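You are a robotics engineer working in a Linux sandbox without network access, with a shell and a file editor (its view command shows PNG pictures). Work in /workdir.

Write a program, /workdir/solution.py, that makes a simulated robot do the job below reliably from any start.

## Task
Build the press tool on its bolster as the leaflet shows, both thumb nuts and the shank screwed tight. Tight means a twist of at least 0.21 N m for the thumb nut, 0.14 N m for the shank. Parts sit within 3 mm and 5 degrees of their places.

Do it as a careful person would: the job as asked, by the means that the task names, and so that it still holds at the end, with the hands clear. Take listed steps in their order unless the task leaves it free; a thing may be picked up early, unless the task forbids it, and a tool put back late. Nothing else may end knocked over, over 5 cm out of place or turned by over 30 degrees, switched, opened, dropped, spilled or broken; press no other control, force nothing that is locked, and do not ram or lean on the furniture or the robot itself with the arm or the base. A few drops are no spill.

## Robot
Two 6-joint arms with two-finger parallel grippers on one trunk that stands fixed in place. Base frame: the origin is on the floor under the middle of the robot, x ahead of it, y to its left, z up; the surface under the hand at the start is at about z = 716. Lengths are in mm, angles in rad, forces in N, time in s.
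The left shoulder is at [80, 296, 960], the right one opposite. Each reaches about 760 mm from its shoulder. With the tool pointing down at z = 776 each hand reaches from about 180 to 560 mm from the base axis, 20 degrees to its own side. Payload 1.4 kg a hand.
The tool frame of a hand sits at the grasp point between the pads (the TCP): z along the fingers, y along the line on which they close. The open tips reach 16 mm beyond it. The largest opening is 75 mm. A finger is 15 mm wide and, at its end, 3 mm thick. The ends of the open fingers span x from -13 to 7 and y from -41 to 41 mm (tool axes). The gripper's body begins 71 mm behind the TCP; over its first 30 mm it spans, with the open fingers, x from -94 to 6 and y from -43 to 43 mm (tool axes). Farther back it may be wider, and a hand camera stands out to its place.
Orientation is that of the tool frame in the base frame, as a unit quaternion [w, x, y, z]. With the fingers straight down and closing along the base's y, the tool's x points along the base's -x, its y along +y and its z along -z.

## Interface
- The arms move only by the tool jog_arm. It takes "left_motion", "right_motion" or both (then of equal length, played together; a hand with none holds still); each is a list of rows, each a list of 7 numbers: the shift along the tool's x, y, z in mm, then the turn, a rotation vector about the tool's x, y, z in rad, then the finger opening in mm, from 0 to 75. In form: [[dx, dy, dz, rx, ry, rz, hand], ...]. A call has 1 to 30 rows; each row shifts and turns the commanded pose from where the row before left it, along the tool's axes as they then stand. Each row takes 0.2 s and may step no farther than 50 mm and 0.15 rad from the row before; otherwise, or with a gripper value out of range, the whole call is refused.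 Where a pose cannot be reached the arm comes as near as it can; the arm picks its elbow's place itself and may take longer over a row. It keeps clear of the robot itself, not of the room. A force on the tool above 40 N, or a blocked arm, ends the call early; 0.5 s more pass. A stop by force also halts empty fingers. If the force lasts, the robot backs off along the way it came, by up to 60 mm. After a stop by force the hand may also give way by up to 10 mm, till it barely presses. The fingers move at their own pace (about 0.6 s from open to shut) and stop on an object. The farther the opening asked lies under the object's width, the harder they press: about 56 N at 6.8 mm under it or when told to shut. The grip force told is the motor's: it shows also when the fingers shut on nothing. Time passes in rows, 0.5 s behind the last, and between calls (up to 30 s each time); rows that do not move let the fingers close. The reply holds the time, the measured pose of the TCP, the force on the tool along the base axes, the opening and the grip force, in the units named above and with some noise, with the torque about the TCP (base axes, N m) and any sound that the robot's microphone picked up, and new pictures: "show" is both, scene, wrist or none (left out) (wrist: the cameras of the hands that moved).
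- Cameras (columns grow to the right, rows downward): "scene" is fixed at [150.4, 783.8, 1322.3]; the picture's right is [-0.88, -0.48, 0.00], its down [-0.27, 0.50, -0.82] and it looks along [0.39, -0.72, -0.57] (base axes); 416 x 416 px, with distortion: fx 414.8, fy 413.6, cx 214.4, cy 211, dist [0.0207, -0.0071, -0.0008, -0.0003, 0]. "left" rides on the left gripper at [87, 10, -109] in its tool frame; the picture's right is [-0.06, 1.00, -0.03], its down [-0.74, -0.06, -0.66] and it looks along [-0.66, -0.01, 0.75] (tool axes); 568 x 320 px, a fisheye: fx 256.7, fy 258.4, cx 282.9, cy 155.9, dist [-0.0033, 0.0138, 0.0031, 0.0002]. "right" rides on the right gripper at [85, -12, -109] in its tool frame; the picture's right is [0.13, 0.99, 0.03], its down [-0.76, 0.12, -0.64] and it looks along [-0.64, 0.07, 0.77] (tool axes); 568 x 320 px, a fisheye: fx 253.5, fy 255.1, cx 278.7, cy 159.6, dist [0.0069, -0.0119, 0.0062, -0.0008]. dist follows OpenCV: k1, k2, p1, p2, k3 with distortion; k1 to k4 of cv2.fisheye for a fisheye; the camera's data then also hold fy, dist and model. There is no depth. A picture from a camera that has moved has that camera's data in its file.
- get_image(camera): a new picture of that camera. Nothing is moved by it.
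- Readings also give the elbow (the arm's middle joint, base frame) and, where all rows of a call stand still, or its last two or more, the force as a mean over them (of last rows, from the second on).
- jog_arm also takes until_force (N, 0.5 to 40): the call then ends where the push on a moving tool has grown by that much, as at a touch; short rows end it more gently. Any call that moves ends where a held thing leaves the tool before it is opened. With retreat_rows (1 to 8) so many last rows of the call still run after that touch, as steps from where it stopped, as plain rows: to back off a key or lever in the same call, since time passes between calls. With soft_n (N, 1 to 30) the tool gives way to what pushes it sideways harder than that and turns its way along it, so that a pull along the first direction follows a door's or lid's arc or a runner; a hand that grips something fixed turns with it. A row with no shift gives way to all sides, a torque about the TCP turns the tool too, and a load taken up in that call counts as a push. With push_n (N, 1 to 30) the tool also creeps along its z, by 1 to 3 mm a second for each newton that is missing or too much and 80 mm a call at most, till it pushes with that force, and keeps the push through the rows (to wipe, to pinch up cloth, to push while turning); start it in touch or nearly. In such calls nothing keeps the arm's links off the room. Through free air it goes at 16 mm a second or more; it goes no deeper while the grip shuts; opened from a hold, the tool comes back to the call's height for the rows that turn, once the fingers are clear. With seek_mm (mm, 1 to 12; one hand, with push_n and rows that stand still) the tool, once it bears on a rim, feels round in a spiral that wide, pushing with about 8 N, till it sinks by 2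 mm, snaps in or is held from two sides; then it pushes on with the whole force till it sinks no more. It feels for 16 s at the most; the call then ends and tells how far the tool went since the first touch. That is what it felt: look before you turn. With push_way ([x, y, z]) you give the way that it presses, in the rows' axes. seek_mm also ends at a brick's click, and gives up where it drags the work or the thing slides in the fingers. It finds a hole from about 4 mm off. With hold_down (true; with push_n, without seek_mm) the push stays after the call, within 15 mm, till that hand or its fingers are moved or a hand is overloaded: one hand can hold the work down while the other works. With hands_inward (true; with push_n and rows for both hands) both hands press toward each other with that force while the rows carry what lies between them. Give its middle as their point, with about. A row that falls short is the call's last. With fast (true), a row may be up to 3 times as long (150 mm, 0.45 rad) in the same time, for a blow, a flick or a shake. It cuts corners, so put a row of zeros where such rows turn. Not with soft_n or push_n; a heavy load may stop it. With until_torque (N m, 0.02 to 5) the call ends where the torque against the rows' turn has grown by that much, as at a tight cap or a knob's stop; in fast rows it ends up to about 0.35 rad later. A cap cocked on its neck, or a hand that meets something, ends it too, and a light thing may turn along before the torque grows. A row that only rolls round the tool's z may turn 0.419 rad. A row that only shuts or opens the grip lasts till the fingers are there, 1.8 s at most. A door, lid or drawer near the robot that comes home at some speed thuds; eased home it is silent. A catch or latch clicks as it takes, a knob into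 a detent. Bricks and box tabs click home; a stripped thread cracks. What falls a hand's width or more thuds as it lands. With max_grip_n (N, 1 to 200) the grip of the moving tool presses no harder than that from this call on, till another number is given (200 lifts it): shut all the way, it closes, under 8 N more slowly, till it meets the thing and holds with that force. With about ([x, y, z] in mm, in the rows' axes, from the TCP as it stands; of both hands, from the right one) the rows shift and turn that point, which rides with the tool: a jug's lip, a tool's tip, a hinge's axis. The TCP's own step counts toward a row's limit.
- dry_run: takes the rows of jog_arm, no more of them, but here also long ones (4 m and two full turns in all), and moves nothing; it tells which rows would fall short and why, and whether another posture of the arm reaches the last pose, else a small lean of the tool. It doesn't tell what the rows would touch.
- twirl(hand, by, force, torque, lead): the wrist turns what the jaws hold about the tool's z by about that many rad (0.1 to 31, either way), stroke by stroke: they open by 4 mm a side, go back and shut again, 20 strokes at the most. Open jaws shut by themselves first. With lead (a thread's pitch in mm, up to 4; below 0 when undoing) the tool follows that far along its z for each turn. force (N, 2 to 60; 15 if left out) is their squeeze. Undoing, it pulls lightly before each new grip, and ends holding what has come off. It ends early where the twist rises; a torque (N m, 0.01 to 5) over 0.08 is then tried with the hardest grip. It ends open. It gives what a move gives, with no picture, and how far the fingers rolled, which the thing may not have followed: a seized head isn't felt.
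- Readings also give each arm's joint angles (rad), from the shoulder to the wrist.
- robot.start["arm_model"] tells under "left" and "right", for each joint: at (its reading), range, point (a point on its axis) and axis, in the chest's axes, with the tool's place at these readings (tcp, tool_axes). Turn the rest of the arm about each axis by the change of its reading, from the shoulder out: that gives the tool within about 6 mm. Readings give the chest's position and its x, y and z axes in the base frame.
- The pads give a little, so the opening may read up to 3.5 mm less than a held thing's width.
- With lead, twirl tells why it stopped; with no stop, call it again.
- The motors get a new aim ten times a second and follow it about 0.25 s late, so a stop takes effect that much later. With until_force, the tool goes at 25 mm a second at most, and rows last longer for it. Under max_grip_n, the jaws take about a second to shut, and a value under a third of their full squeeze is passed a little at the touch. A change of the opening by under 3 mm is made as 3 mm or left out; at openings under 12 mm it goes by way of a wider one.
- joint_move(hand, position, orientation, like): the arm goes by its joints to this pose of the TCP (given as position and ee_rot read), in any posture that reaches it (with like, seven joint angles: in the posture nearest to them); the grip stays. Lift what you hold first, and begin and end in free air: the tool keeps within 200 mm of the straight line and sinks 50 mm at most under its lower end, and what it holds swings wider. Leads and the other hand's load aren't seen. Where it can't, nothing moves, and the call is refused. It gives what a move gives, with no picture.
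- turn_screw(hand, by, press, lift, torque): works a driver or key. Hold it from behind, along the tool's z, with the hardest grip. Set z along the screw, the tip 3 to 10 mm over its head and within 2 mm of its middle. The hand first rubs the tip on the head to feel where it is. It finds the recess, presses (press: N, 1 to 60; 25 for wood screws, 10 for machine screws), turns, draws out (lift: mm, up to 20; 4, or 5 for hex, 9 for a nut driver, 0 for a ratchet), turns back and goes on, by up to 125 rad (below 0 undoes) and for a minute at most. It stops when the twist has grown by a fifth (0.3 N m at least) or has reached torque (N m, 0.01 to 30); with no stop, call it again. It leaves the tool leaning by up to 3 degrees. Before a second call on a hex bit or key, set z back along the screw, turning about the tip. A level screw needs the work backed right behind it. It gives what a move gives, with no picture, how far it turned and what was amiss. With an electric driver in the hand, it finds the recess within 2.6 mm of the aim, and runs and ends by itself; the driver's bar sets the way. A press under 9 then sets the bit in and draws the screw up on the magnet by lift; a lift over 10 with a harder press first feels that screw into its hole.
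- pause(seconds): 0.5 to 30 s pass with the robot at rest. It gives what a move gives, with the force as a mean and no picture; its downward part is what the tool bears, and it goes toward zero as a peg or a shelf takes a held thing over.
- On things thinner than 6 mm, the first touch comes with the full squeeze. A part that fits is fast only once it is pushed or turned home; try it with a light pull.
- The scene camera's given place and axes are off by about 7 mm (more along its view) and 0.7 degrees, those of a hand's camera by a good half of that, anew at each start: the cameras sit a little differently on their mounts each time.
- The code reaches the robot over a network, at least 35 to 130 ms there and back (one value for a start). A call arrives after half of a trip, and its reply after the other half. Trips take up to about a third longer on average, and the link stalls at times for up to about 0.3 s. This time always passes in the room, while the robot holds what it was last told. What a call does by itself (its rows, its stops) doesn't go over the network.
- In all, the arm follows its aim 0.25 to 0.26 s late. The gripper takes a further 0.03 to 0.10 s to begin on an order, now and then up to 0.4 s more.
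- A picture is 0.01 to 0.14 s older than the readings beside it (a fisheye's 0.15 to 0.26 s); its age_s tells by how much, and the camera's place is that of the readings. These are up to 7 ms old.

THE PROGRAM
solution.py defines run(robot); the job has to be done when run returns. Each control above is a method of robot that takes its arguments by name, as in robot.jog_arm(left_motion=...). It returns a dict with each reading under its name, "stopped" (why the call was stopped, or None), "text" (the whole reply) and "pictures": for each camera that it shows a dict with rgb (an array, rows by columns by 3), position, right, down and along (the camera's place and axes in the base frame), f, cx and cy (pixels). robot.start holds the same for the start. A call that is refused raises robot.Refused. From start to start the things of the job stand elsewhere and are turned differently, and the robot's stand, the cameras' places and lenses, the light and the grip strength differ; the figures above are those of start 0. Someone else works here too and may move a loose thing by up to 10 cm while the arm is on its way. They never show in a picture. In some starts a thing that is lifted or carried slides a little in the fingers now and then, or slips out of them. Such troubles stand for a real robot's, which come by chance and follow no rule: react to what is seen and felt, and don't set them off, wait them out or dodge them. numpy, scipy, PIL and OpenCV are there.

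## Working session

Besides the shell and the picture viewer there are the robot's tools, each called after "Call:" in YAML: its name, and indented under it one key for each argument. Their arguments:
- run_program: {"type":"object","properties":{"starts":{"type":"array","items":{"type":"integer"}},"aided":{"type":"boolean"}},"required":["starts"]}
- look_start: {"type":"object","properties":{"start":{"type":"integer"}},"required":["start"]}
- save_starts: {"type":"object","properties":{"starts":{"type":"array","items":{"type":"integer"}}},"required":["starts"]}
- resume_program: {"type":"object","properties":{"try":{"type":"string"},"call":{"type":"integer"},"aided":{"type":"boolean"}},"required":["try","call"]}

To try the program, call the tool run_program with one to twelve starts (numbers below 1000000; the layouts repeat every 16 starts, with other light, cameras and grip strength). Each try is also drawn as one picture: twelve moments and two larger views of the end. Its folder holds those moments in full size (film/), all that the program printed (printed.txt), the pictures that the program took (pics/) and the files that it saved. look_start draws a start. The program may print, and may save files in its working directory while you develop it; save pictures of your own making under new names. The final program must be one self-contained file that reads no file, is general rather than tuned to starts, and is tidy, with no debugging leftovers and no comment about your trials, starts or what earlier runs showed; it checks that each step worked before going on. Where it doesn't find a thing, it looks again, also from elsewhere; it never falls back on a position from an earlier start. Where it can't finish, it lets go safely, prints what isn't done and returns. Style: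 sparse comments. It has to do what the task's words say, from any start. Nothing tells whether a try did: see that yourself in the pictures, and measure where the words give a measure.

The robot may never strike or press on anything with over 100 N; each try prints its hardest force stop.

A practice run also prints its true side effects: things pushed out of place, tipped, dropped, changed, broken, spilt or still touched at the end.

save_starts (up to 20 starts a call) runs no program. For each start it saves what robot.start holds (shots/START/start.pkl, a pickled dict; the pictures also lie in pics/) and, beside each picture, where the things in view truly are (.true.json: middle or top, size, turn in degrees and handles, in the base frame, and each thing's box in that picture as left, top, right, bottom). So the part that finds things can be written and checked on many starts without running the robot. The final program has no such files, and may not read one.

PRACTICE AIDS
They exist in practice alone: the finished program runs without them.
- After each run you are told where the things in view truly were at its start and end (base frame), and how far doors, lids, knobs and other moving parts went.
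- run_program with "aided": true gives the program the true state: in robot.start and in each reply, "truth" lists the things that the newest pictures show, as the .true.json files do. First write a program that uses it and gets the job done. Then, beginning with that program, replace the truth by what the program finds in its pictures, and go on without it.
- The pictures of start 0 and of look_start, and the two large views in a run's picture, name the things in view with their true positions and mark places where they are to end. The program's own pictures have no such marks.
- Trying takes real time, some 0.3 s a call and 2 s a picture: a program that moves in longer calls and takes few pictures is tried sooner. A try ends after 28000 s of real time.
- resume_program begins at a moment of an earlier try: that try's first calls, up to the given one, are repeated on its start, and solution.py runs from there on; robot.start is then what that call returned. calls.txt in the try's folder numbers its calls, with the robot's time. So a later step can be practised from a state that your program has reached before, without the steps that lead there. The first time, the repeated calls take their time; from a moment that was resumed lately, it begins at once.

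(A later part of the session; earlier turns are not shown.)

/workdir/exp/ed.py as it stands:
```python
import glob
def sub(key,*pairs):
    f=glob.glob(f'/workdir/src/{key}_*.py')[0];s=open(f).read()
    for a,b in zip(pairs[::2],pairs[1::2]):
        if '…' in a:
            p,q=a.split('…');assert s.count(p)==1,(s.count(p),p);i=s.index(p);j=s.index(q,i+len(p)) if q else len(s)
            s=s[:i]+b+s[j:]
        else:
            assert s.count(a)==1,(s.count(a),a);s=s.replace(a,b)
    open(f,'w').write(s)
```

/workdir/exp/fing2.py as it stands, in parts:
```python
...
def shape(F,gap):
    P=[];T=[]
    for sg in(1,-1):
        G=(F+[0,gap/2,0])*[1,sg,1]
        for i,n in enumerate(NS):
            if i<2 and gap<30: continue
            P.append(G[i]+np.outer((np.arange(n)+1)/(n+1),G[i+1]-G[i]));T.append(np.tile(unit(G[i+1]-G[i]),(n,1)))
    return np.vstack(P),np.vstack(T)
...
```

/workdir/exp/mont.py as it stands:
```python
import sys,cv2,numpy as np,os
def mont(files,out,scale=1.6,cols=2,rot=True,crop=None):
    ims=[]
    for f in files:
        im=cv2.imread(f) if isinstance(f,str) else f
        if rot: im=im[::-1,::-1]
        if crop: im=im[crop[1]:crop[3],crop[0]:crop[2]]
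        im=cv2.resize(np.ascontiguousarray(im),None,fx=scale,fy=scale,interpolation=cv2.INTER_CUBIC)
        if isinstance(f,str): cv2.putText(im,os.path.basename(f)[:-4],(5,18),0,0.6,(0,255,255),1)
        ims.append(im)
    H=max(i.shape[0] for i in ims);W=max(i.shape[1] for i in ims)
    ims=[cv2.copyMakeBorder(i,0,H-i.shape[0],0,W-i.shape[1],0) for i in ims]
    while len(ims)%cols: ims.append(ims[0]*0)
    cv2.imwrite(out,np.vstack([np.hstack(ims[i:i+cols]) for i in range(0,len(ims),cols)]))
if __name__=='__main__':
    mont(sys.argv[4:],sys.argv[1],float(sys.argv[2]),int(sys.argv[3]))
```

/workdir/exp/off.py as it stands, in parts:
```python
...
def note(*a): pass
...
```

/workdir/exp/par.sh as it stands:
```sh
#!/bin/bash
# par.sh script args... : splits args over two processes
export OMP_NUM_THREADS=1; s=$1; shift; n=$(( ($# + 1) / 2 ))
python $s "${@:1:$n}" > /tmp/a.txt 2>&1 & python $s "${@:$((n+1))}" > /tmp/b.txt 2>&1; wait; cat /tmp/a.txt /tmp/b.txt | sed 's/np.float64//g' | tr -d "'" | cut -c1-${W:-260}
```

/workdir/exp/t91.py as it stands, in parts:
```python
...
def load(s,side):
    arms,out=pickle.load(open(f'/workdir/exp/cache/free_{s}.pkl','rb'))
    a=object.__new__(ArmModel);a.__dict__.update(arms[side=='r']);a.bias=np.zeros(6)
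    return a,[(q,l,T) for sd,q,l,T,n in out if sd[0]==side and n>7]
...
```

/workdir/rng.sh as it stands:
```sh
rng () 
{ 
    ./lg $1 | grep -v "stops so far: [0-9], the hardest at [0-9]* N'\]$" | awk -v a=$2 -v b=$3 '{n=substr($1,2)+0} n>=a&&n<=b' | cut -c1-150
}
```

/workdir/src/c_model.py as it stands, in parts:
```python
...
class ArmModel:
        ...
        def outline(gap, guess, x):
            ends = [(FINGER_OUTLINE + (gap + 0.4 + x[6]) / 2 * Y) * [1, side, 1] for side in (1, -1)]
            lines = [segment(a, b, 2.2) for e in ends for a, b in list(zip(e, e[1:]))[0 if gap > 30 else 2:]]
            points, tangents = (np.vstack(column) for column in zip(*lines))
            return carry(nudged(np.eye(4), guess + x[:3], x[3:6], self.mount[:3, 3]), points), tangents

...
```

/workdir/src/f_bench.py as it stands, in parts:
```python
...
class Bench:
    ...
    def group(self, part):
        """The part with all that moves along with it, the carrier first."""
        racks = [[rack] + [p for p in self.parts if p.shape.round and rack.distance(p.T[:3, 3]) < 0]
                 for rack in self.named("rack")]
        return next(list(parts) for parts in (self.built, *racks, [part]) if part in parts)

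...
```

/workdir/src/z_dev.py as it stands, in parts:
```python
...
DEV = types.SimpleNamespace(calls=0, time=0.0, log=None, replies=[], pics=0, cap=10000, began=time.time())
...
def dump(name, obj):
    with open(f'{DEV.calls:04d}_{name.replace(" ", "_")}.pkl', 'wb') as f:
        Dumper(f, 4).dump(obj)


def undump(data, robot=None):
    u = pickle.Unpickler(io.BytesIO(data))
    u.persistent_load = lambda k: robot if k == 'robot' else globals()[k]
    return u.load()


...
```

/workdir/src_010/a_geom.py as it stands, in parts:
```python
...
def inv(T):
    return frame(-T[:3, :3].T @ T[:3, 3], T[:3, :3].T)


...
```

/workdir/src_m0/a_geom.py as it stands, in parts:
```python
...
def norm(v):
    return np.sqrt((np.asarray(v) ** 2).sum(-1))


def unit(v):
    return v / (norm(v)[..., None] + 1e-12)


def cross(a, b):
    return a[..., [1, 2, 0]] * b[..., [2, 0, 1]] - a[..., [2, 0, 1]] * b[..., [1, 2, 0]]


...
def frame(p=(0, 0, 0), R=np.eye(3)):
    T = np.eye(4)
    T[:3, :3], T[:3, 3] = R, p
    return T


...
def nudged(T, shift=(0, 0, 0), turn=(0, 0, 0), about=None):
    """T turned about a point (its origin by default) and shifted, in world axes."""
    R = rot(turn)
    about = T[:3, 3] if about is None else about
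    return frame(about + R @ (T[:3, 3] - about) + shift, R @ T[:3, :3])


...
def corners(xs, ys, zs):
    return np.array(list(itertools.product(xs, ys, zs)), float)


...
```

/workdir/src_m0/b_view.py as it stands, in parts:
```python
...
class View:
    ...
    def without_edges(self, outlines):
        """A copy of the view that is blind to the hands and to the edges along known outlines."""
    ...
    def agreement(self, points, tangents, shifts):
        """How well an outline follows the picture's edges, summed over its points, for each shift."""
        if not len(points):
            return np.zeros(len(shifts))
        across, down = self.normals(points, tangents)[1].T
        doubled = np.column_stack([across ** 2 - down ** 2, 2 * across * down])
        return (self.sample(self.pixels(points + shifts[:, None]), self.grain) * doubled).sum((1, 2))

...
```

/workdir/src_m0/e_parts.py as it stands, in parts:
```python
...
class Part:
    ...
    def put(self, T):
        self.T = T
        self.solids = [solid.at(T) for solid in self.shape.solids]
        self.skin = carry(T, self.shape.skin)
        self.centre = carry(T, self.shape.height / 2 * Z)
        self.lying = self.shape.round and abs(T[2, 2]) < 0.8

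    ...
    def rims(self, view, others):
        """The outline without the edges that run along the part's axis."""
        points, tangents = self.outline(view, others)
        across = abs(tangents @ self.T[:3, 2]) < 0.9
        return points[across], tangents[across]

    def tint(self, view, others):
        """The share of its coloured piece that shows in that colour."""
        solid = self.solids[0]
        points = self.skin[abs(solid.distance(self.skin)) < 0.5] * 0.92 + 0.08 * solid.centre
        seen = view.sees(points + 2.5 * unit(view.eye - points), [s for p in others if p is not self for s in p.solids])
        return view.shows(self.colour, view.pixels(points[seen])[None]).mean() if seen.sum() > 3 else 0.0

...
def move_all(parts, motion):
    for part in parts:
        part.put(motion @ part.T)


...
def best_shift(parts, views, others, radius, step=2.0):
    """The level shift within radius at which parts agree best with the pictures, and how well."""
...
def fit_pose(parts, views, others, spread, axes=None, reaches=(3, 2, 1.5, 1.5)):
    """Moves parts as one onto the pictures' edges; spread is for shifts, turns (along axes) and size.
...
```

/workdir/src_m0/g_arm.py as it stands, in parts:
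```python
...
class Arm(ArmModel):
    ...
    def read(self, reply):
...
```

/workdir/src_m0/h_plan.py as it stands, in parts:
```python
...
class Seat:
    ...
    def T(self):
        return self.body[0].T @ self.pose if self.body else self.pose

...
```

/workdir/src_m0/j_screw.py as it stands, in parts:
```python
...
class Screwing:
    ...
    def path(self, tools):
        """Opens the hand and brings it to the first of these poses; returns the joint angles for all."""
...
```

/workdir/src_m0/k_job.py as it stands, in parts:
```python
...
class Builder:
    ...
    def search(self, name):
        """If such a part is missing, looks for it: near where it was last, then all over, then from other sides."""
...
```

```bash
cd /workdir && cat src/j_screw.py; grep -n "class Seat" -A32 src/h_plan.py; . ./rng.sh; rng 038_start245 1490 1530 | cut -c1-150
```

```text
# ---------------------------------------------------------------- screwing

class Screwing:
    """Turns a part on the thread that it stands on, in strokes of the hand about the part's axis."""

    def __init__(self, bench, arms, part, start, thread):
        self.bench, self.part, self.thread = bench, part, thread
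        self.length, self.opening = thread.length * bench.size, part.shape.width + 12
        self.seat = Seat(start.pose @ frame(-self.length * Z), start.body, [self.length + max(start.mouths)])
        self.height = (part.T - self.seat.T)[2, 3]
        sweeps = [(self.sweep(arm, poses), arm, pitch) for arm in arms
                  for pitch, poses in zip(PITCHES, square_grasps(part.shape, self.seat.T)) if 0.15 < pitch < 0.9]
        self.tools, self.arm, _ = max(sweeps, key=lambda sweep: len(sweep[0]) - 12 * sweep[2] - 99 * (len(sweep[0]) < 3))
        note("SWEEP", len(self.tools), self.arm.side, _)
        if len(self.tools) < 3:
            raise Failure(f"no hand can turn the {part.name}")

    def sweep(self, arm, poses):
        """The longest clockwise run of the tool poses round the part that the arm can go through."""
        free = [arm.leeway(q) > 0.25 and abs(q[5]) < 1.6 and arm.leeway(arm.postures(nudged(T, 50 * Z))) > 0
                and clearance(self.bench, arm, T, self.opening, self.part, self.seat.T) > 1
                for q, T in zip(arm.postures(poses), poses)]
        runs = [list(run) for ok, run in itertools.groupby(range(23, -25, -1), free.__getitem__) if ok]
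        return inv(self.seat.T) @ poses[max(runs, key=len, default=[])]

    def pose(self, tool, above=0.0):
        return nudged(self.seat.T, (max(self.height, 0) + above) * Z) @ tool

    def measure(self):
        self.height = height_left(self.bench, self.arm, self.part, self.seat, 0.12)

    def approach(self):
        arm, first = self.arm, self.tools[0]
        make_room(self.bench, arm)
        arm.opening = self.opening
        travel(self.bench, arm, self.pose(first, 40))
        self.measure()
        arm.reach(self.pose(first, 35), (2.5, 2.5, 5), tries=3, turn=0.1)
        arm.follow(arm.line(self.pose(first, 35), self.pose(first, 2), 6))

    def run_down(self, goal):
        """Screws the part on until it stands that high above its seat, or sits on it."""
        advance, squeeze = self.thread.pitch * self.bench.size * (len(self.tools) - 1) / 24, 12
        self.approach()
        while self.height > goal + advance / 2:
            before, count = self.height, int(min(self.height - goal, 2.7) / advance + 0.5)
            for _ in range(count):
                self.stroke(self.tools, squeeze, 3.0 * (self.height > self.length - 2))
                self.height -= advance
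            self.part.put(nudged(self.seat.T, (before + self.height) / 2 * Z))
            self.measure()
            if before - self.height < 0.3 * count * advance:
                if self.height < 2:
                    break
                if squeeze > 30:
                    raise Trouble(f"the {self.part.name} does not take the thread")
                squeeze += 8
                self.stroke(self.tools[::-1], squeeze, 3.0)
        withdraw(self.arm, 40)

    def path(self, tools):
        """Opens the hand and brings it to the first of these poses; returns the joint angles for all."""
        path = [self.arm.solve(self.pose(tool)) for tool in tools]
        nearest = norm(np.array(path) - self.arm.q).argmin()
        if nearest or self.arm.opening == 0:
            self.arm.opening = self.opening
            self.arm.follow(path[:max(nearest, 1)][::-1], wait=1, fast=True)
            self.arm.sync()
        self.arm.reach(self.pose(tools[0]), (3, 3, 2), tries=3, turn=0.15)
        return path

    def let_go(self):
        arm, gap = self.arm, self.arm.gap
        arm.load = 0.0
        arm.ease()
        self.path(self.tools)
        if gap < self.part.shape.width - 4:
            raise Trouble(f"the fingers missed the {self.part.name}")

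    def stroke(self, tools, squeeze, push):
        """One turn of the hand with a light grip, which slips once the part is home."""
        arm, path = self.arm, self.path(tools)
        arm.opening, arm.load = 0, -push
        arm.follow(path[1:], wait=1, fast=True, max_grip_n=squeeze)
        note("STROKE", true_of(arm, self.part), self.height, (path[-1] - arm.q) * 1e3, arm.twist, arm.gap, DEV.last[arm.side + "_finger_force"])
        self.let_go()

    def twists(self, tools, opening):
        """Turns the hand in small steps and tells the twist that it feels after each."""
        path = self.path(tools)
        self.arm.grip(opening)
        for a, b in zip(path, path[1:]):
            for q in np.linspace(a, b, 4)[1:]:
                self.arm.follow([q])
                yield self.arm.twist

    def tighten(self):
        """Turns with the full grip until the twist is well over the one asked, against that of an empty turn."""
        skip, asked = max(0, len(self.tools) - 5) // 2, self.thread.twist
        self.tools = self.tools[skip:skip + 5]
        self.approach()
        idle, reached = ndimage.median_filter(list(self.twists(self.tools, self.opening)), 3, mode="mirror"), 0.0
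        note("IDLE", (idle * 100).round())
        for _ in range(14):
            felt, before = [0.0, 0.0], reached
            for twist, friction in zip(self.twists(self.tools, 0), idle):
                felt.append(twist - friction)
                reached = max(np.mean(felt[-3:]), np.mean(felt[-2:]) - 0.04, felt[-1] - 0.15)
                if reached > asked + 0.13:
                    break
            note("TIGHT", self.part.name, true_of(self.arm, self.part), (np.array(felt[2:]) * 100).round(), self.arm.gap, DEV.last[self.arm.side + "_finger_force"])
            self.let_go()
            if reached > asked + 0.13 or asked + 0.05 < reached < before + 0.03:
                withdraw(self.arm, 40)
                return
        raise Trouble(f"the {self.part.name} does not get tight")


119:class Seat:
120-    """A pose for a part, on the bench or on a body of other parts.
121-
122-    mouths are the heights above it at which the part has to find an opening;
123-    from the height slack it slides home by itself; force is the most that it is pushed with;
124-    stir tells that it has to shove loose plates into line on its way.
125-    """
126-
127-    def __init__(self, pose, body=(), mouths=(), slack=0.0, force=4.0, stir=False, cost=0.0):
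128-        self.pose, self.body, self.mouths, self.slack = pose, body, mouths, slack
129-        self.force, self.stir, self.cost = force, stir, cost
130-
131-    @property
132-    def T(self):
133-        return self.body[0].T @ self.pose if self.body else self.pose
134-
135-    def holds(self, part):
136-        miss = inv(self.T) @ part.T
137-        return norm(miss[:2, 3]) < 3 and -12 < miss[2, 3] < 2.6 and miss[2, 2] > 0.99
138-
139-
140-def pinches(axes, spots):
141-    """Tool poses with these axes that have the pads at the spots, or as low as the bench allows."""
142-    poses = np.tile(np.eye(4), (*axes.shape[:2], 1, 1))
143-    poses[..., :3, :3], poses[..., :3, 3] = axes, spots - axes @ PAD
144-    poses[..., 2, 3] = np.maximum(poses[..., 2, 3], 1.3 - (axes[..., 2, :] @ TIPS.T).min(-1))
145-    return poses
146-
147-
148-def square_grasps(shape, T):
149-    """Tool poses for a part at T, by the hand's pitch against the part and its turn about the part's axis."""
150-    bottom, top = shape.rounds[0, 3:] if shape.round else shape.blocks[0, 2:]
151-    axes = GRASP_AXES if shape.round and abs(T[2, 2]) > 0.8 else GRASP_AXES[:, ::12]
[1491 2190] reach 0 [-1.1 0.6 -3] [-0.1 -0.2 0.3] 1.62
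[1493 2192] trim [4 7 0 0 3 -18] left [2 3 0 0 0 1]
[1493 2192] reach 1 [-1.6 0.3 -1.2] [0 -0.1 0.2] 0.84
[1493 2192] reach 0 [-1.6 0.3 -1.9] [0 -0.1 0.2] 1.10
[1494 2196] STROKE 4.68 [1 1.3 -1.1 8.9 5.3 64.6] 0.10 23.80 16.10
[1497 2201] reach 0 [-0.4 1.2 -2.3] [-0.1 -0.1 0.3] 1.29
[1499 2204] trim [4 5 0 0 3 -22] left [4 -11 10 0 1 2]
[1499 2204] reach 1 [-2.6 0.1 2.6] [0 -0.1 0.2] 1.57
[1501 2206] trim [4 -6 0 12 0 -15] left [-2 1 8 -8 -1 -1]
[1501 2206] reach 2 [-0.1 -1.3 -2.9] [0.2 -0.1 0] 1.50
[1501 2206] reach 0 [-0.1 -1.3 -3.5] [0.2 -0.1 0] 1.82
[1503 2209] trim [-2 8 0 0 0 -16] left [-5 -3 4 0 0 -5]
[1503 2209] reach 1 [1 -3.8 0.2] [0.3 -0.3 -0.1] 1.39
[1504 2211] trim [-8 0 0 0 0 4] left [0 1 1 3 0 -2]
[1504 2211] reach 2 [-2.5 -0.4 -0.5] [0.1 -0.1 0] 0.91
[1505 2215] STROKE 4.02 [3.1 -4 2.8 4.7 6.2 38.3] 0.12 23.80 15.60
[1508 2220] reach 0 [0.9 -1.1 -3] [-0.2 -0.2 0.3] 1.62
[1510 2222] trim [0 7 0 0 6 -23] left [0 -1 0 5 0 0]
[1510 2222] reach 1 [-1 -1.1 0.4] [0 0.1 0.2] 0.58
[1511 2222] look 8 [-0.2 0 0 0.3 -0.2 0.8]
[1511 2222] align 6 [0.8 0.2 0.1 0.1 2.9 3.2] 0.76
[1511 2222] align 20 [0 -1 0.3 -2.5 6.3 -1.6] 0.61
[1511 2222] base [0.7 -1.2 0.1 0.1 0.1 -1.2] 0.70
[1511 2222] align 1 [0.1 -0.2 0.3 -0.1 0 -0.1] 0.66
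[1511 2222] SEEN shank 4.68 7.50 23.79 13.17 0.41 [-0.4 -0.1 7.5] 0.40
[1513 2226] reach 0 [-2.3 -0.8 -2.4] [-0.1 0.5 0] 1.54
[1515 2229] trim [0 5 0 6 -3 0] left [-2 8 0 6 0 1]
[1515 2229] reach 1 [-2 -1.5 -3.7] [-0.3 0.5 -0.1] 2.10
[1517 2231] trim [0 8 0 6 0 3] left [-1 -11 0 -10 -1 -3]
[1517 2231] reach 2 [2.8 1.7 5.3] [0.8 -1.2 0] 3.20
[1519 2234] trim [0 -12 0 -10 0 0] left [1 -3 1 1 1 0]
[1519 2234] reach 3 [-0.6 -0.4 0.6] [0 -0.2 0] 0.45
[1520 2238] STROKE 7.47 [-9.2 -5.2 5.8 8.4 17.2 -68.1] -0.10 23.70 18.10
[1523 2241] reach 0 [0.7 0.1 0.2] [0.3 -0.1 0] 0.42
[1523 2241] reach 0 [0.7 0.1 0.2] [0.3 -0.1 0] 0.42
[1524 2245] STROKE 7.47 [-6.2 -6.9 7 6.9 21.6 65.1] 0.10 23.80 15.90
[1527 2250] reach 0 [-1.6 0 -1.8] [-0.2 0 0.3] 1.12
[1527 2250] reach 0 [-1.6 0 -2.5] [-0.2 0 0.3] 1.40
[1529 2252] trim [2 6 0 6 0 -26] left [2 -1 0 0 -1 1]
[1529 2252] reach 1 [-0.8 0.9 0.7] [0.2 -0.3 0.1] 0.64
[1530 2256] STROKE 6.81 [-8.7 -7 3.5 8.7 21.9 63.7] 0.05 23.60 17.60
```

```bash
cd /workdir/exp; cat v1.py; ls ../runs/038_start245/*seen.pkl | tail -14 | xargs -n1 basename | tr '\n' ' '; grep -h " base " ../runs/038_start245/log.txt | tail -22 | cut -c1-90; UP=5 python v1.py 110 520 ../runs/038_start245/1511_seen.pkl $(ls ../runs/038_start245/*seen.pkl | tail -1)
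```

```text
# usage: v1.py mm size files... : raw + overlay of sight/grip/seen dumps (all shots)
exec(open('/workdir/exp/off.py').read())
mm,size=int(sys.argv[1]),int(sys.argv[2]);ims=[]
for f in sys.argv[3:]:
    d=undump(open(f,'rb').read());shots,parts,part=d[:3]
    body=list(d[3].body) if len(d)>3 else []
    ps=[part]+[p for p in body if p is not part]
    for shot in (shots if isinstance(shots,list) else [shots])[int(os.environ.get('W',0)):]:
        c=part.T[:3,3]+float(os.environ.get('UP',5))*Z;r=mm*256/norm(shot.eye-c)
        for q in ([],ps):
            ims.append(cv2.resize(overlay(shot,q,size/2/r,c,r,cols=[(0,255,255)]+[(255,0,255)]*30),(size,size))[::-1,::-1])
cv2.imwrite('/workdir/pics/v1.png',np.vstack([np.hstack(ims[0::2]),np.hstack(ims[1::2])]) if len(ims)>2 else np.hstack(ims))
2110_seen.pkl 2159_seen.pkl 2192_seen.pkl 2226_seen.pkl 2229_seen.pkl 2253_seen.pkl 2290_seen.pkl 2325_seen.pkl 2350_seen.pkl 2353_seen.pkl 2383_seen.pkl 2408_seen.pkl 2441_seen.pkl 2478_seen.pkl [1906 2935]   base [-0.2  0.5  0.1 -0.1 -0.1 -1.4] 0.63
[1936 2988]   base [ 0.3 -0.5 -0.   0.1  0.1 -1.3] 0.67
[1963 3037]   base [-0.   0.   0.  -0.  -0.1 -0.3] 0.65
[1996 3096]   base [-0.  -0.1  0.1 -0.1 -0.1  1.6] 0.69
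[2025 3152]   base [ 0.   0.   0.   0.  -0.  -0.8] 0.69
[2058 3209]   base [ 0.  -0.1 -0.   0.1 -0.  -0.5] 0.69
[2061 3212]   base [-0.   0.1  0.  -0.1 -0.  -1.1] 0.60
[2083 3255]   base [ 0.1 -0.2  0.  -0.  -0.   1. ] 0.70
[2110 3303]   base [-0.  -0.   0.   0.1 -0.   0.5] 0.67
[2159 3382]   base [ 0.1 -0.1  0.   0.   0.   0.1] 0.64
[2192 3441]   base [ 0.   0.1  0.  -0.1 -0.  -1.4] 0.67
[2226 3501]   base [-0.  -0.   0.   0.   0.   4.4] 0.70
[2229 3504]   base [-0.1  0.1  0.  -0.  -0.   0.9] 0.60
[2253 3550]   base [ 0. -0.  0. -0.  0. -2.] 0.65
[2290 3614]   base [ 0.1 -0.1 -0.  -0.  -0.  -1.5] 0.63
[2325 3676]   base [-0.  -0.1  0.   0.  -0.   1.7] 0.68
[2350 3724]   base [ 0.  0.  0. -0. -0. -2.] 0.66
[2353 3728]   base [-0.1  0.2  0.  -0.1 -0.  -1. ] 0.63
[2383 3782]   base [ 0.1 -0.  -0.   0.   0.  -0.9] 0.68
[2408 3828]   base [ 0.1 -0.  -0.  -0.  -0.  -1. ] 0.65
[2441 3887]   base [-0.   0.   0.   0.  -0.  -0.1] 0.67
[2478 3951]   base [-0.  -0.1  0.   0.  -0.   1.2] 0.69
```

View /workdir/pics/v1.png

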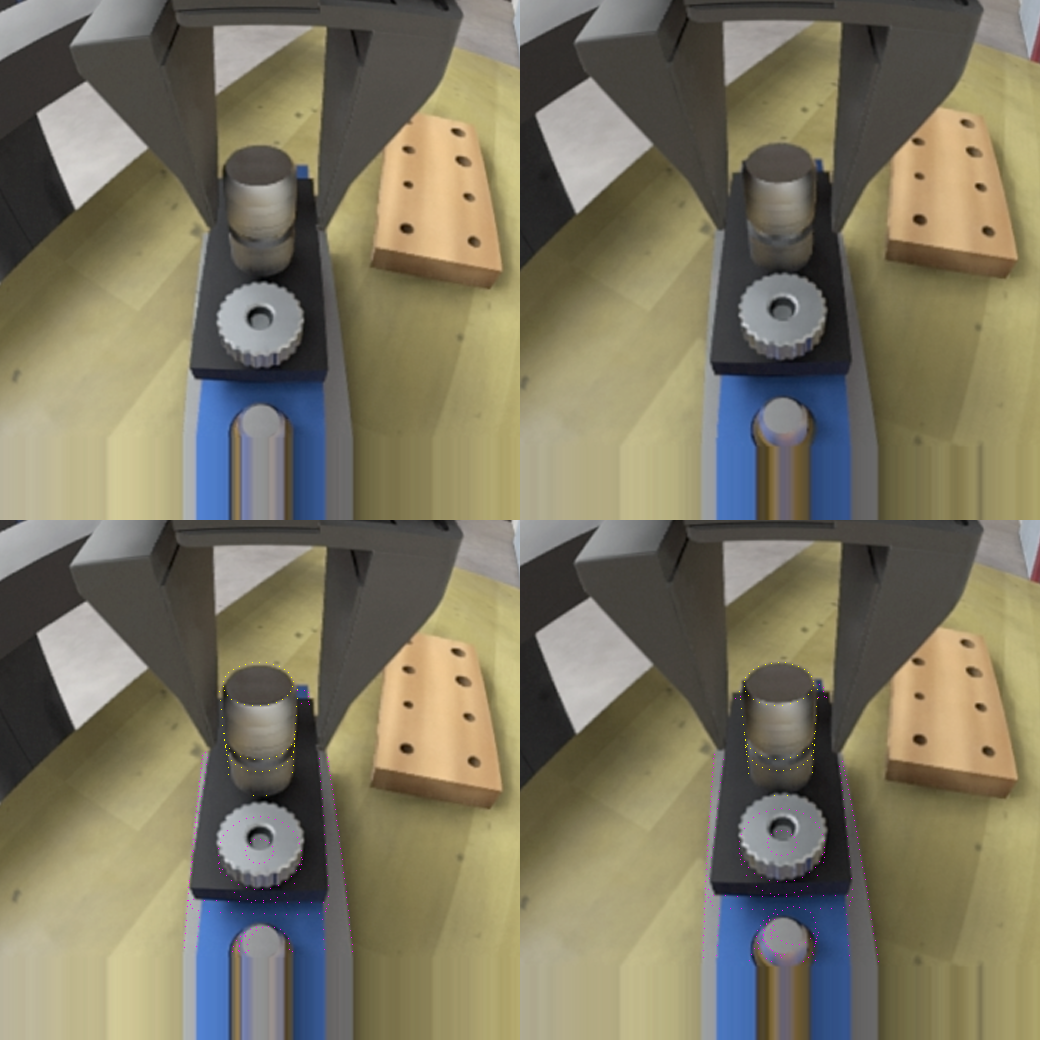

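```bash
cd /workdir/exp; cat > t103.py <<'EOF'
exec(open('/workdir/exp/off.py').read())
for d in sys.argv[1:]:
    out=[];n=0
    for f in sorted(glob.glob(f'/workdir/runs/{d}/*_s[ei][eg]*.pkl')):
        if not f.endswith(('seen.pkl','sight.pkl')): continue
        shots,parts,part,seat=undump(open(f,'rb').read())
        base=seat.body[0]
        if base.name=='bolster': continue
        n+=1
        upper=[base]+[p for p in seat.body if p.centre[2]>base.T[2,3]-1 and p is not base]
        m0=best_shift(upper,shots,parts,0)[0];m,s=best_shift(upper,shots,parts,5,1)
        if norm(s)>0.5: out.append(f'{f[-15:-9].strip("_/")}{part.name[:4]}{len(shots)}:{s[0]:.0f},{s[1]:.0f}({m0:.2f}>{m:.2f})')
    print(d[9:],n,len(out),*out[:6],flush=True)
EOF
time ./par.sh t103.py $(ls -d ../runs/03[58]_start*/ | xargs -n1 basename)
```

```text
224 47 4 1322head2:0,-1(0.52>0.52) 1325head2:0,-1(0.45>0.47) 1330head2:-1,0(0.40>0.42) 4/1345head2:0,-1(0.45>0.45)
227 50 2 7/1384shan1:0,-1(0.68>0.68) 7/1423shan1:0,-1(0.68>0.68)
228 60 5 8/1866thum1:0,-1(0.67>0.68) 8/1922thum1:-1,0(0.67>0.68) 8/2086shan1:2,1(0.46>0.72) 8/2177shan1:2,1(0.44>0.68) 8/2198shan1:2,1(0.39>0.65)
230 50 4 1382shan2:1,0(0.63>0.63) 0/1409shan1:1,0(0.65>0.65) 0/1436shan1:1,0(0.60>0.61) 0/1475shan1:1,-1(0.57>0.59)
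231 52 3 1544shan2:0,-1(0.71>0.72) 1547shan2:0,-1(0.71>0.71) 1/1558shan2:0,-1(0.72>0.73)
233 47 0
235 50 0
236 55 13 6/1436thum1:-1,0(0.56>0.58) 6/1492thum1:-1,0(0.58>0.59) 6/1755thum1:-1,1(0.63>0.63) 1848shan2:1,-1(0.65>0.68) 1852shan2:1,-1(0.64>0.66) 1856shan2:1,-1(0.63>0.65)
237 86 1 1246head2:0,1(0.51>0.51)
238 64 0
240 69 26 2854shan2:1,0(0.67>0.70) 2861shan2:1,0(0.66>0.68) 2872shan2:1,0(0.62>0.65) 0/2877shan2:1,0(0.68>0.69) 0/2909shan1:4,-1(0.36>0.67) 0/2934shan1:4,-1(0.36>0.63)
241 0 0
242 56 2 2/1593thum1:0,1(0.59>0.59) 2/1781thum1:0,1(0.45>0.47)
244 54 1 4/1357thum1:-1,0(0.63>0.66)
245 83 45 1428shan2:0,1(0.73>0.74) 1431shan2:0,1(0.71>0.72) 1439shan2:0,1(0.70>0.71) 1444shan2:0,1(0.70>0.71) 1454shan2:0,1(0.71>0.72) 1458shan2:0,1(0.67>0.70)
246 56 1 1152thum2:-1,0(0.62>0.65)
248 54 0
250 21 0
252 51 0
255 66 0
real	1m32.072s
user	1m51.050s
sys	0m21.737s
```

```bash
cd /workdir/exp; export OMP_NUM_THREADS=1; sed 's/\*out\[:6\]/*out[8:22]/;s/parts,5,1)/parts,8,1)/' t103.py > /tmp/t.py; python /tmp/t.py 038_start245; cat > e83.py <<'EOF'
from ed import sub
sub('i','''        before = base.T
        DEV.fit = fit_pose([base], shots, bench.parts, [0.7, 0.7, 0.3, 0.002, 0.002, 0.008])
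        move_all([p for p in whole if p.centre[2] > before[2, 3] - 1 and p is not base], base.T @ inv(before))
        note("  base", DEV''','''        riders = [p for p in whole if p.centre[2] > base.T[2, 3] - 1 and p is not base]
        shift = best_shift([base, *riders], shots, bench.parts, 6, 1)[1]
        move_all([base, *riders], frame(shift * (norm(shift) > 1.5)))
        before = base.T
        DEV.fit = fit_pose([base], shots, bench.parts, [0.7, 0.7, 0.3, 0.002, 0.002, 0.008])
        move_all(riders, base.T @ inv(before))
        note("  base", shift[:2], DEV''')
EOF
python e83.py; cd ..; grep -E "SEEN|TROUBLE|PECK" runs/038_start241/log.txt | cut -c1-140 | head -24
```

```text
245 83 45 5/1546shan1:-2,4(0.37>0.68) 5/1569shan1:-2,4(0.39>0.69) 5/1592shan1:-2,4(0.39>0.67) 5/1627shan1:-2,4(0.39>0.68) 5/1658shan1:-2,5(0.38>0.68) 5/1661shan1:-2,4(0.46>0.75) 5/1692shan1:-2,4(0.40>0.69) 5/1729shan1:-2,4(0.40>0.68) 5/1766shan1:-2,4(0.37>0.70) 5/1791shan1:-2,4(0.37>0.66) 5/1794shan1:-2,4(0.47>0.75) 5/1824shan1:-3,5(0.39>0.69) 5/1853shan1:-2,5(0.38>0.68) 5/1878shan1:-2,4(0.36>0.67)
[108 167] PECK dowel 0 [0. 0.] [-0.4  0.2 -3.2] [0.1 1. ] -3.01
[122 186] SEEN dowel 0.23 2.50 5.30 0.40 0.32 [-0.1  0.3  2.7] 0.61
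[153 223] SEEN dowel 1.14 3.00 10.31 2.35 0.43 [-0.3  0.6  3.4] 0.64
[191 269] SEEN dowel 1.56 3.50 10.09 1.30 0.39 [-0.2  0.1  3.9] 0.66
[244 336] SEEN dowel 1.81 4.00 10.26 1.61 0.36 [-0.3  0.6  4.2] 0.69
[293 399] SEEN dowel 2.13 3.50 11.00 2.01 0.40 [-0.1 -0.   3.8] 0.71
[368 502] TROUBLE the dowel jams 
[420 568] SEEN dowel 0.57 3.50 9.76 2.60 0.40 [-0.4  0.4  3.6] 0.67
[500 669] TROUBLE the dowel jams 
[529 703] SEEN dowel 2.36 4.00 11.67 2.63 0.41 [0.1 0.7 4. ] 0.73
[566 747] SEEN dowel 2.27 4.00 9.36 1.53 0.37 [0.  0.5 4.2] 0.67
[611 801] SEEN dowel 1.29 4.00 10.91 4.71 0.40 [ 0.1 -0.1  4.3] 0.64
[649 846] SEEN dowel 1.96 3.50 11.80 1.88 0.38 [-0.   0.1  3.8] 0.66
[675 877] SEEN dowel 1.15 4.50 12.69 3.89 0.45 [0.1 0.4 4.2] 0.78
[705 912] SEEN dowel 0.52 4.50 8.37 4.36 0.34 [-0.2  0.5  4.6] 0.68
```

```bash
cd /workdir/exp; UP=42 python v1.py 32 400 ../runs/038_start241/0122_seen.pkl ../runs/038_start241/0675_seen.pkl; python - <<'EOF'
import cv2
a=cv2.imread('/workdir/pics/v1.png');print(a.shape)
EOF
```

```text
(800, 1600, 3)
```

View /workdir/pics/v1.png

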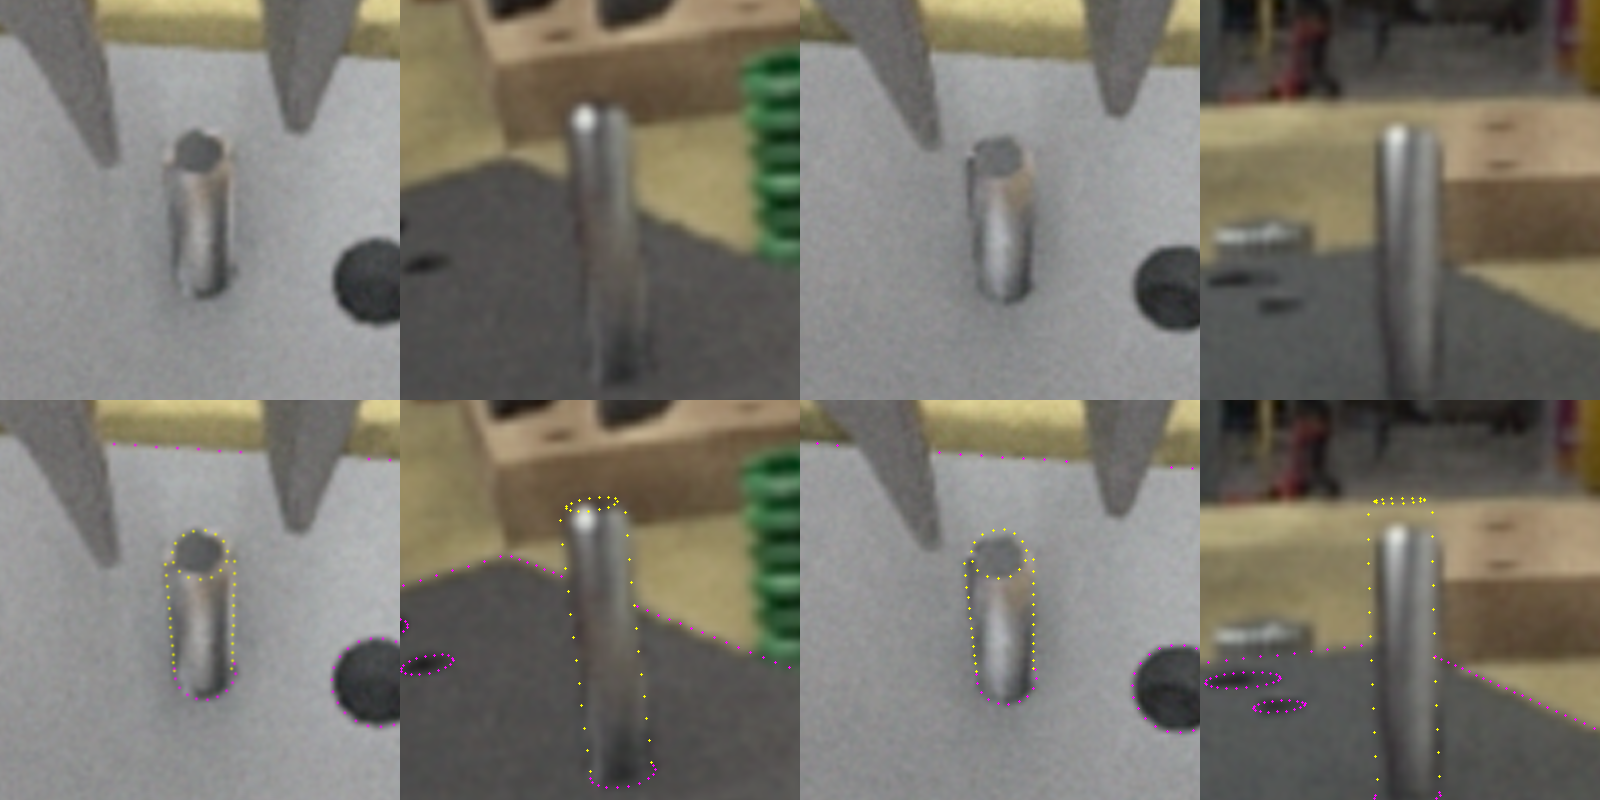

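```bash
cd /workdir/exp; cat > t104.py <<'EOF'
exec(open('/workdir/exp/off.py').read())
import re
PLAY=corners(*[np.arange(-2.5,2.6,0.5)]*2,[0])
def variant(shots,parts,part,seat,expected,mode):
    plains = [shot.without_edges([p.outline(shot, parts) for p in seat.body if p is not part]) for shot in shots]
    heights = np.arange(-2, min(12,max(seat.mouths)) + 1.5, 0.5) if expected<6 else np.arange(-2, max(seat.mouths) + 1.5, 0.5)
    play=PLAY if mode and shots[1:] else np.zeros((1,3))
    merits = -2.5 * np.log1p(((heights[:,None] - expected) / 1.5) ** 2) - 0.8*norm(play)**2
    for (k, height), view in itertools.product(enumerate(heights), plains):
        part.put(nudged(seat.T, height * Z))
        merits[k] += view.agreement(*part.rims(view, parts), play)
        merits[k] += 15 * part.tint(view, parts) * (part.colour not in ("grey", "gold"))
    i,j=np.unravel_index(merits.argmax(),merits.shape)
    T=nudged(seat.T, heights[i] * Z)
    if mode==0:
        part.put(T);fit_pose([part], shots, parts, [0.5, 0.5, 0.5, 0.004, 0.004, 0.006], reaches=(2, 1.5, 1.2))
    else:
        h=part.shape.height;pin=not len(part.shape.bores)
        part.put(nudged(T,turn=cross(Z,play[j])/h) if pin else nudged(T,play[j]))
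        t=0.004+0.012*(pin and len(shots)>1)
        fit_pose([part], shots, parts, [0.5, 0.5, 0.5, t, t, 0.006], reaches=(2, 1.5, 1.2))
    return (part.T-seat.T)[2,3],norm(play[j])
res=[]
for d in sys.argv[1:]:
    log=open(f'/workdir/runs/{d}/log.txt').read()
    for f in sorted(glob.glob(f'/workdir/runs/{d}/*_seen.pkl')):
        shots,parts,part,seat=undump(open(f,'rb').read());n=int(os.path.basename(f)[:4])
        if len(shots)<2 and part.name in('shank','thumb nut'): continue
        e=float(re.search(r'\[%d \d+\] SEEN [a-z ]+ (-?[\d.]+)'%n,log).group(1))
        a=variant(shots,parts,part,seat,e,0)[0];b,p=variant(shots,parts,part,seat,e,1)
        res.append((d[9:],n,part.name,len(shots),e,a,b,p))
pickle.dump(res,open(f'/tmp/t104_{sys.argv[1]}.pkl','wb'))
EOF
rm -f /tmp/t104_*; time ./par.sh t104.py $(ls -d ../runs/03[58]_start*/ | xargs -n1 basename); cat > t105.py <<'EOF'
import pickle,glob,numpy as np
R=sum((pickle.load(open(f,'rb')) for f in glob.glob('/tmp/t104_*')),[])
for name in dict.fromkeys(r[2] for r in R):
    X=np.array([r[3:] for r in R if r[2]==name and r[0] not in('240','250','241') and r[4]<6])
    print(f'{name:15s} n{len(X):3d} two {np.mean(X[:,0]==2):.2f} exp {X[:,1].mean():.1f} old {X[:,2].mean():.2f}±{X[:,2].std():.2f} max {X[:,2].max():.1f} new {X[:,3].mean():.2f}±{X[:,3].std():.2f} max {X[:,3].max():.1f} play {X[:,4].mean():.1f}')
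print([(round(r[5],1),round(r[6],1)) for r in R if r[0]=='241'].__repr__().replace('np.float64',''))
print([(r[0],r[1],r[2],r[3],*np.round(r[4:7],1).tolist()) for r in R if r[0]not in('241','250') and abs(r[5]-r[6])>1.5])
EOF
python t105.py
```

```text
dowel           n 34 two 1.00 exp 0.3 old 0.53±0.49 max 2.3 new 0.39±0.60 max 2.3 play 0.6
die plate       n 17 two 1.00 exp 0.1 old -0.02±0.07 max 0.1 new -0.01±0.08 max 0.2 play 0.5
spacer          n 34 two 1.00 exp 0.0 old -0.54±0.25 max 0.1 new -0.46±0.24 max 0.0 play 1.0
stripper plate  n 17 two 1.00 exp 0.1 old -0.05±0.06 max 0.1 new -0.04±0.06 max 0.1 play 0.5
pillar          n 35 two 1.00 exp 0.3 old 0.42±0.69 max 2.8 new 0.52±0.90 max 4.1 play 0.5
spring          n 34 two 1.00 exp 0.4 old 0.42±0.93 max 1.8 new 0.56±0.92 max 1.9 play 0.5
bush            n 35 two 1.00 exp 0.1 old -0.28±0.35 max 0.3 new -0.32±0.48 max 0.3 play 0.7
punch plate     n 17 two 1.00 exp 0.2 old 0.07±0.13 max 0.3 new 0.07±0.13 max 0.2 play 0.8
thin punch      n 34 two 1.00 exp 0.2 old 0.11±0.14 max 0.4 new 0.09±0.13 max 0.4 play 0.3
thick punch     n 17 two 1.00 exp 0.2 old 0.09±0.10 max 0.3 new 0.10±0.12 max 0.4 play 0.4
head plate      n 17 two 1.00 exp 0.2 old 0.09±0.09 max 0.3 new 0.09±0.08 max 0.3 play 0.4
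thumb nut       n 34 two 1.00 exp 0.2 old -0.36±0.76 max 1.2 new -0.24±0.76 max 1.3 play 0.5
shank           n 16 two 1.00 exp 0.2 old 0.23±0.63 max 1.1 new 0.30±0.71 max 1.6 play 0.3
[((2.7), (1.4)), ((3.4), (3.6)), ((3.9), (4.1)), ((4.2), (4.2)), ((3.8), (4.0)), ((3.6), (3.5)), ((4.0), (3.9)), ((4.2), (4.2)), ((4.3), (4.5)), ((3.8), (3.8)), ((4.2), (4.0)), ((4.6), (4.8))]
[('227', 579, 'spring', 2, 0.0, -1.9, 0.5), ('228', 175, 'dowel', 2, 0.0, 0.5, -1.2), ('235', 505, 'spring', 2, 0.0, -0.5, 1.3), ('248', 413, 'pillar', 2, 0.4, 0.4, 4.1), ('248', 543, 'spring', 2, 0.0, 0.6, -1.3)]
real	1m38.169s
user	2m53.741s
sys	0m3.393s
```

```bash
cd /workdir/exp; export OMP_NUM_THREADS=1; sed 's/^    ps=\[part\]/    part.put(d[3].T);ps=[part]/' v1.py > v4.py; UP=40 python v4.py 28 260 ../runs/038_start241/0{153,244,420}_seen.pkl
```

```text
(no output)
```

View /workdir/pics/v1.png

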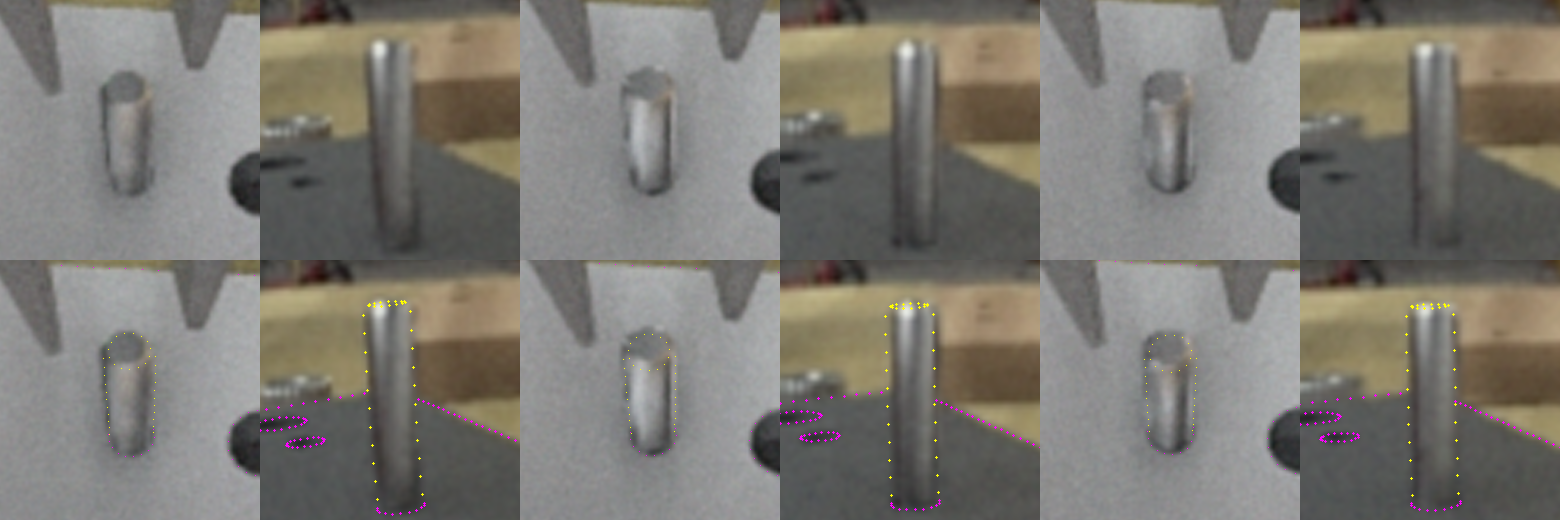

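```bash
cd /workdir/exp; python - <<'EOF'
s=open('t104.py').read()
s=s.replace("""        merits[k] += view.agreement(*part.rims(view, parts), play)
""","""        rims=part.rims(view, parts)
        merits[k] += view.agreement(*rims, play)
        if mode and part.shape.round:
            aside=np.outer([-1,1],unit(cross(Z,view.eye-part.centre)))*(part.shape.width+2)
            merits[k] -= max(0,view.agreement(*rims, aside).min())
""").replace("play=PLAY if mode and","play=PLAY if mode==1 and").replace("if mode==0:","if mode!=1:").replace("a=variant(shots,parts,part,seat,e,0)[0]","a=variant(shots,parts,part,seat,e,2)[0]")
open('t104.py','w').write(s)
EOF
rm -f /tmp/t104_*; time ./par.sh t104.py $(ls -d ../runs/03[58]_start*/ | xargs -n1 basename); python t105.py
```

```text
dowel           n 34 two 1.00 exp 0.3 old 0.52±0.47 max 2.3 new 0.33±0.55 max 2.3 play 0.6
die plate       n 17 two 1.00 exp 0.1 old -0.02±0.07 max 0.1 new -0.01±0.08 max 0.2 play 0.5
spacer          n 34 two 1.00 exp 0.0 old -0.55±0.23 max 0.1 new -0.45±0.25 max 0.0 play 1.0
stripper plate  n 17 two 1.00 exp 0.1 old -0.05±0.06 max 0.1 new -0.04±0.06 max 0.1 play 0.5
pillar          n 35 two 1.00 exp 0.3 old 0.42±0.81 max 4.0 new 0.59±0.99 max 4.1 play 0.6
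spring          n 34 two 1.00 exp 0.4 old 0.49±0.93 max 1.8 new 0.55±0.91 max 1.8 play 0.5
bush            n 35 two 1.00 exp 0.1 old -0.27±0.38 max 0.3 new -0.33±0.49 max 0.3 play 0.8
punch plate     n 17 two 1.00 exp 0.2 old 0.07±0.13 max 0.3 new 0.07±0.13 max 0.2 play 0.8
thin punch      n 34 two 1.00 exp 0.2 old 0.11±0.14 max 0.4 new 0.09±0.13 max 0.4 play 0.3
thick punch     n 17 two 1.00 exp 0.2 old 0.09±0.10 max 0.3 new 0.09±0.10 max 0.3 play 0.3
head plate      n 17 two 1.00 exp 0.2 old 0.09±0.09 max 0.3 new 0.09±0.08 max 0.3 play 0.4
thumb nut       n 34 two 1.00 exp 0.2 old -0.36±0.75 max 1.2 new -0.23±0.76 max 1.3 play 0.5
shank           n 16 two 1.00 exp 0.2 old 0.23±0.63 max 1.1 new 0.27±0.69 max 1.4 play 0.4
[((2.7), (1.4)), ((1.1), (1.1)), ((1.9), (1.3)), ((7.0), (6.6)), ((1.2), (1.2)), ((0.8), (0.6)), ((7.4), (7.3)), ((1.7), (1.6)), ((1.3), (0.8)), ((3.4), (3.4)), ((7.2), (7.1)), ((1.5), (0.7))]
[('227', 579, 'spring', 2, 0.0, -1.9, 0.5), ('228', 175, 'dowel', 2, 0.0, 0.5, -1.2), ('248', 413, 'pillar', 2, 0.4, 0.4, 4.1), ('248', 543, 'spring', 2, 0.0, 0.6, -1.3)]
real	1m43.052s
user	3m2.353s
sys	0m2.950s
```

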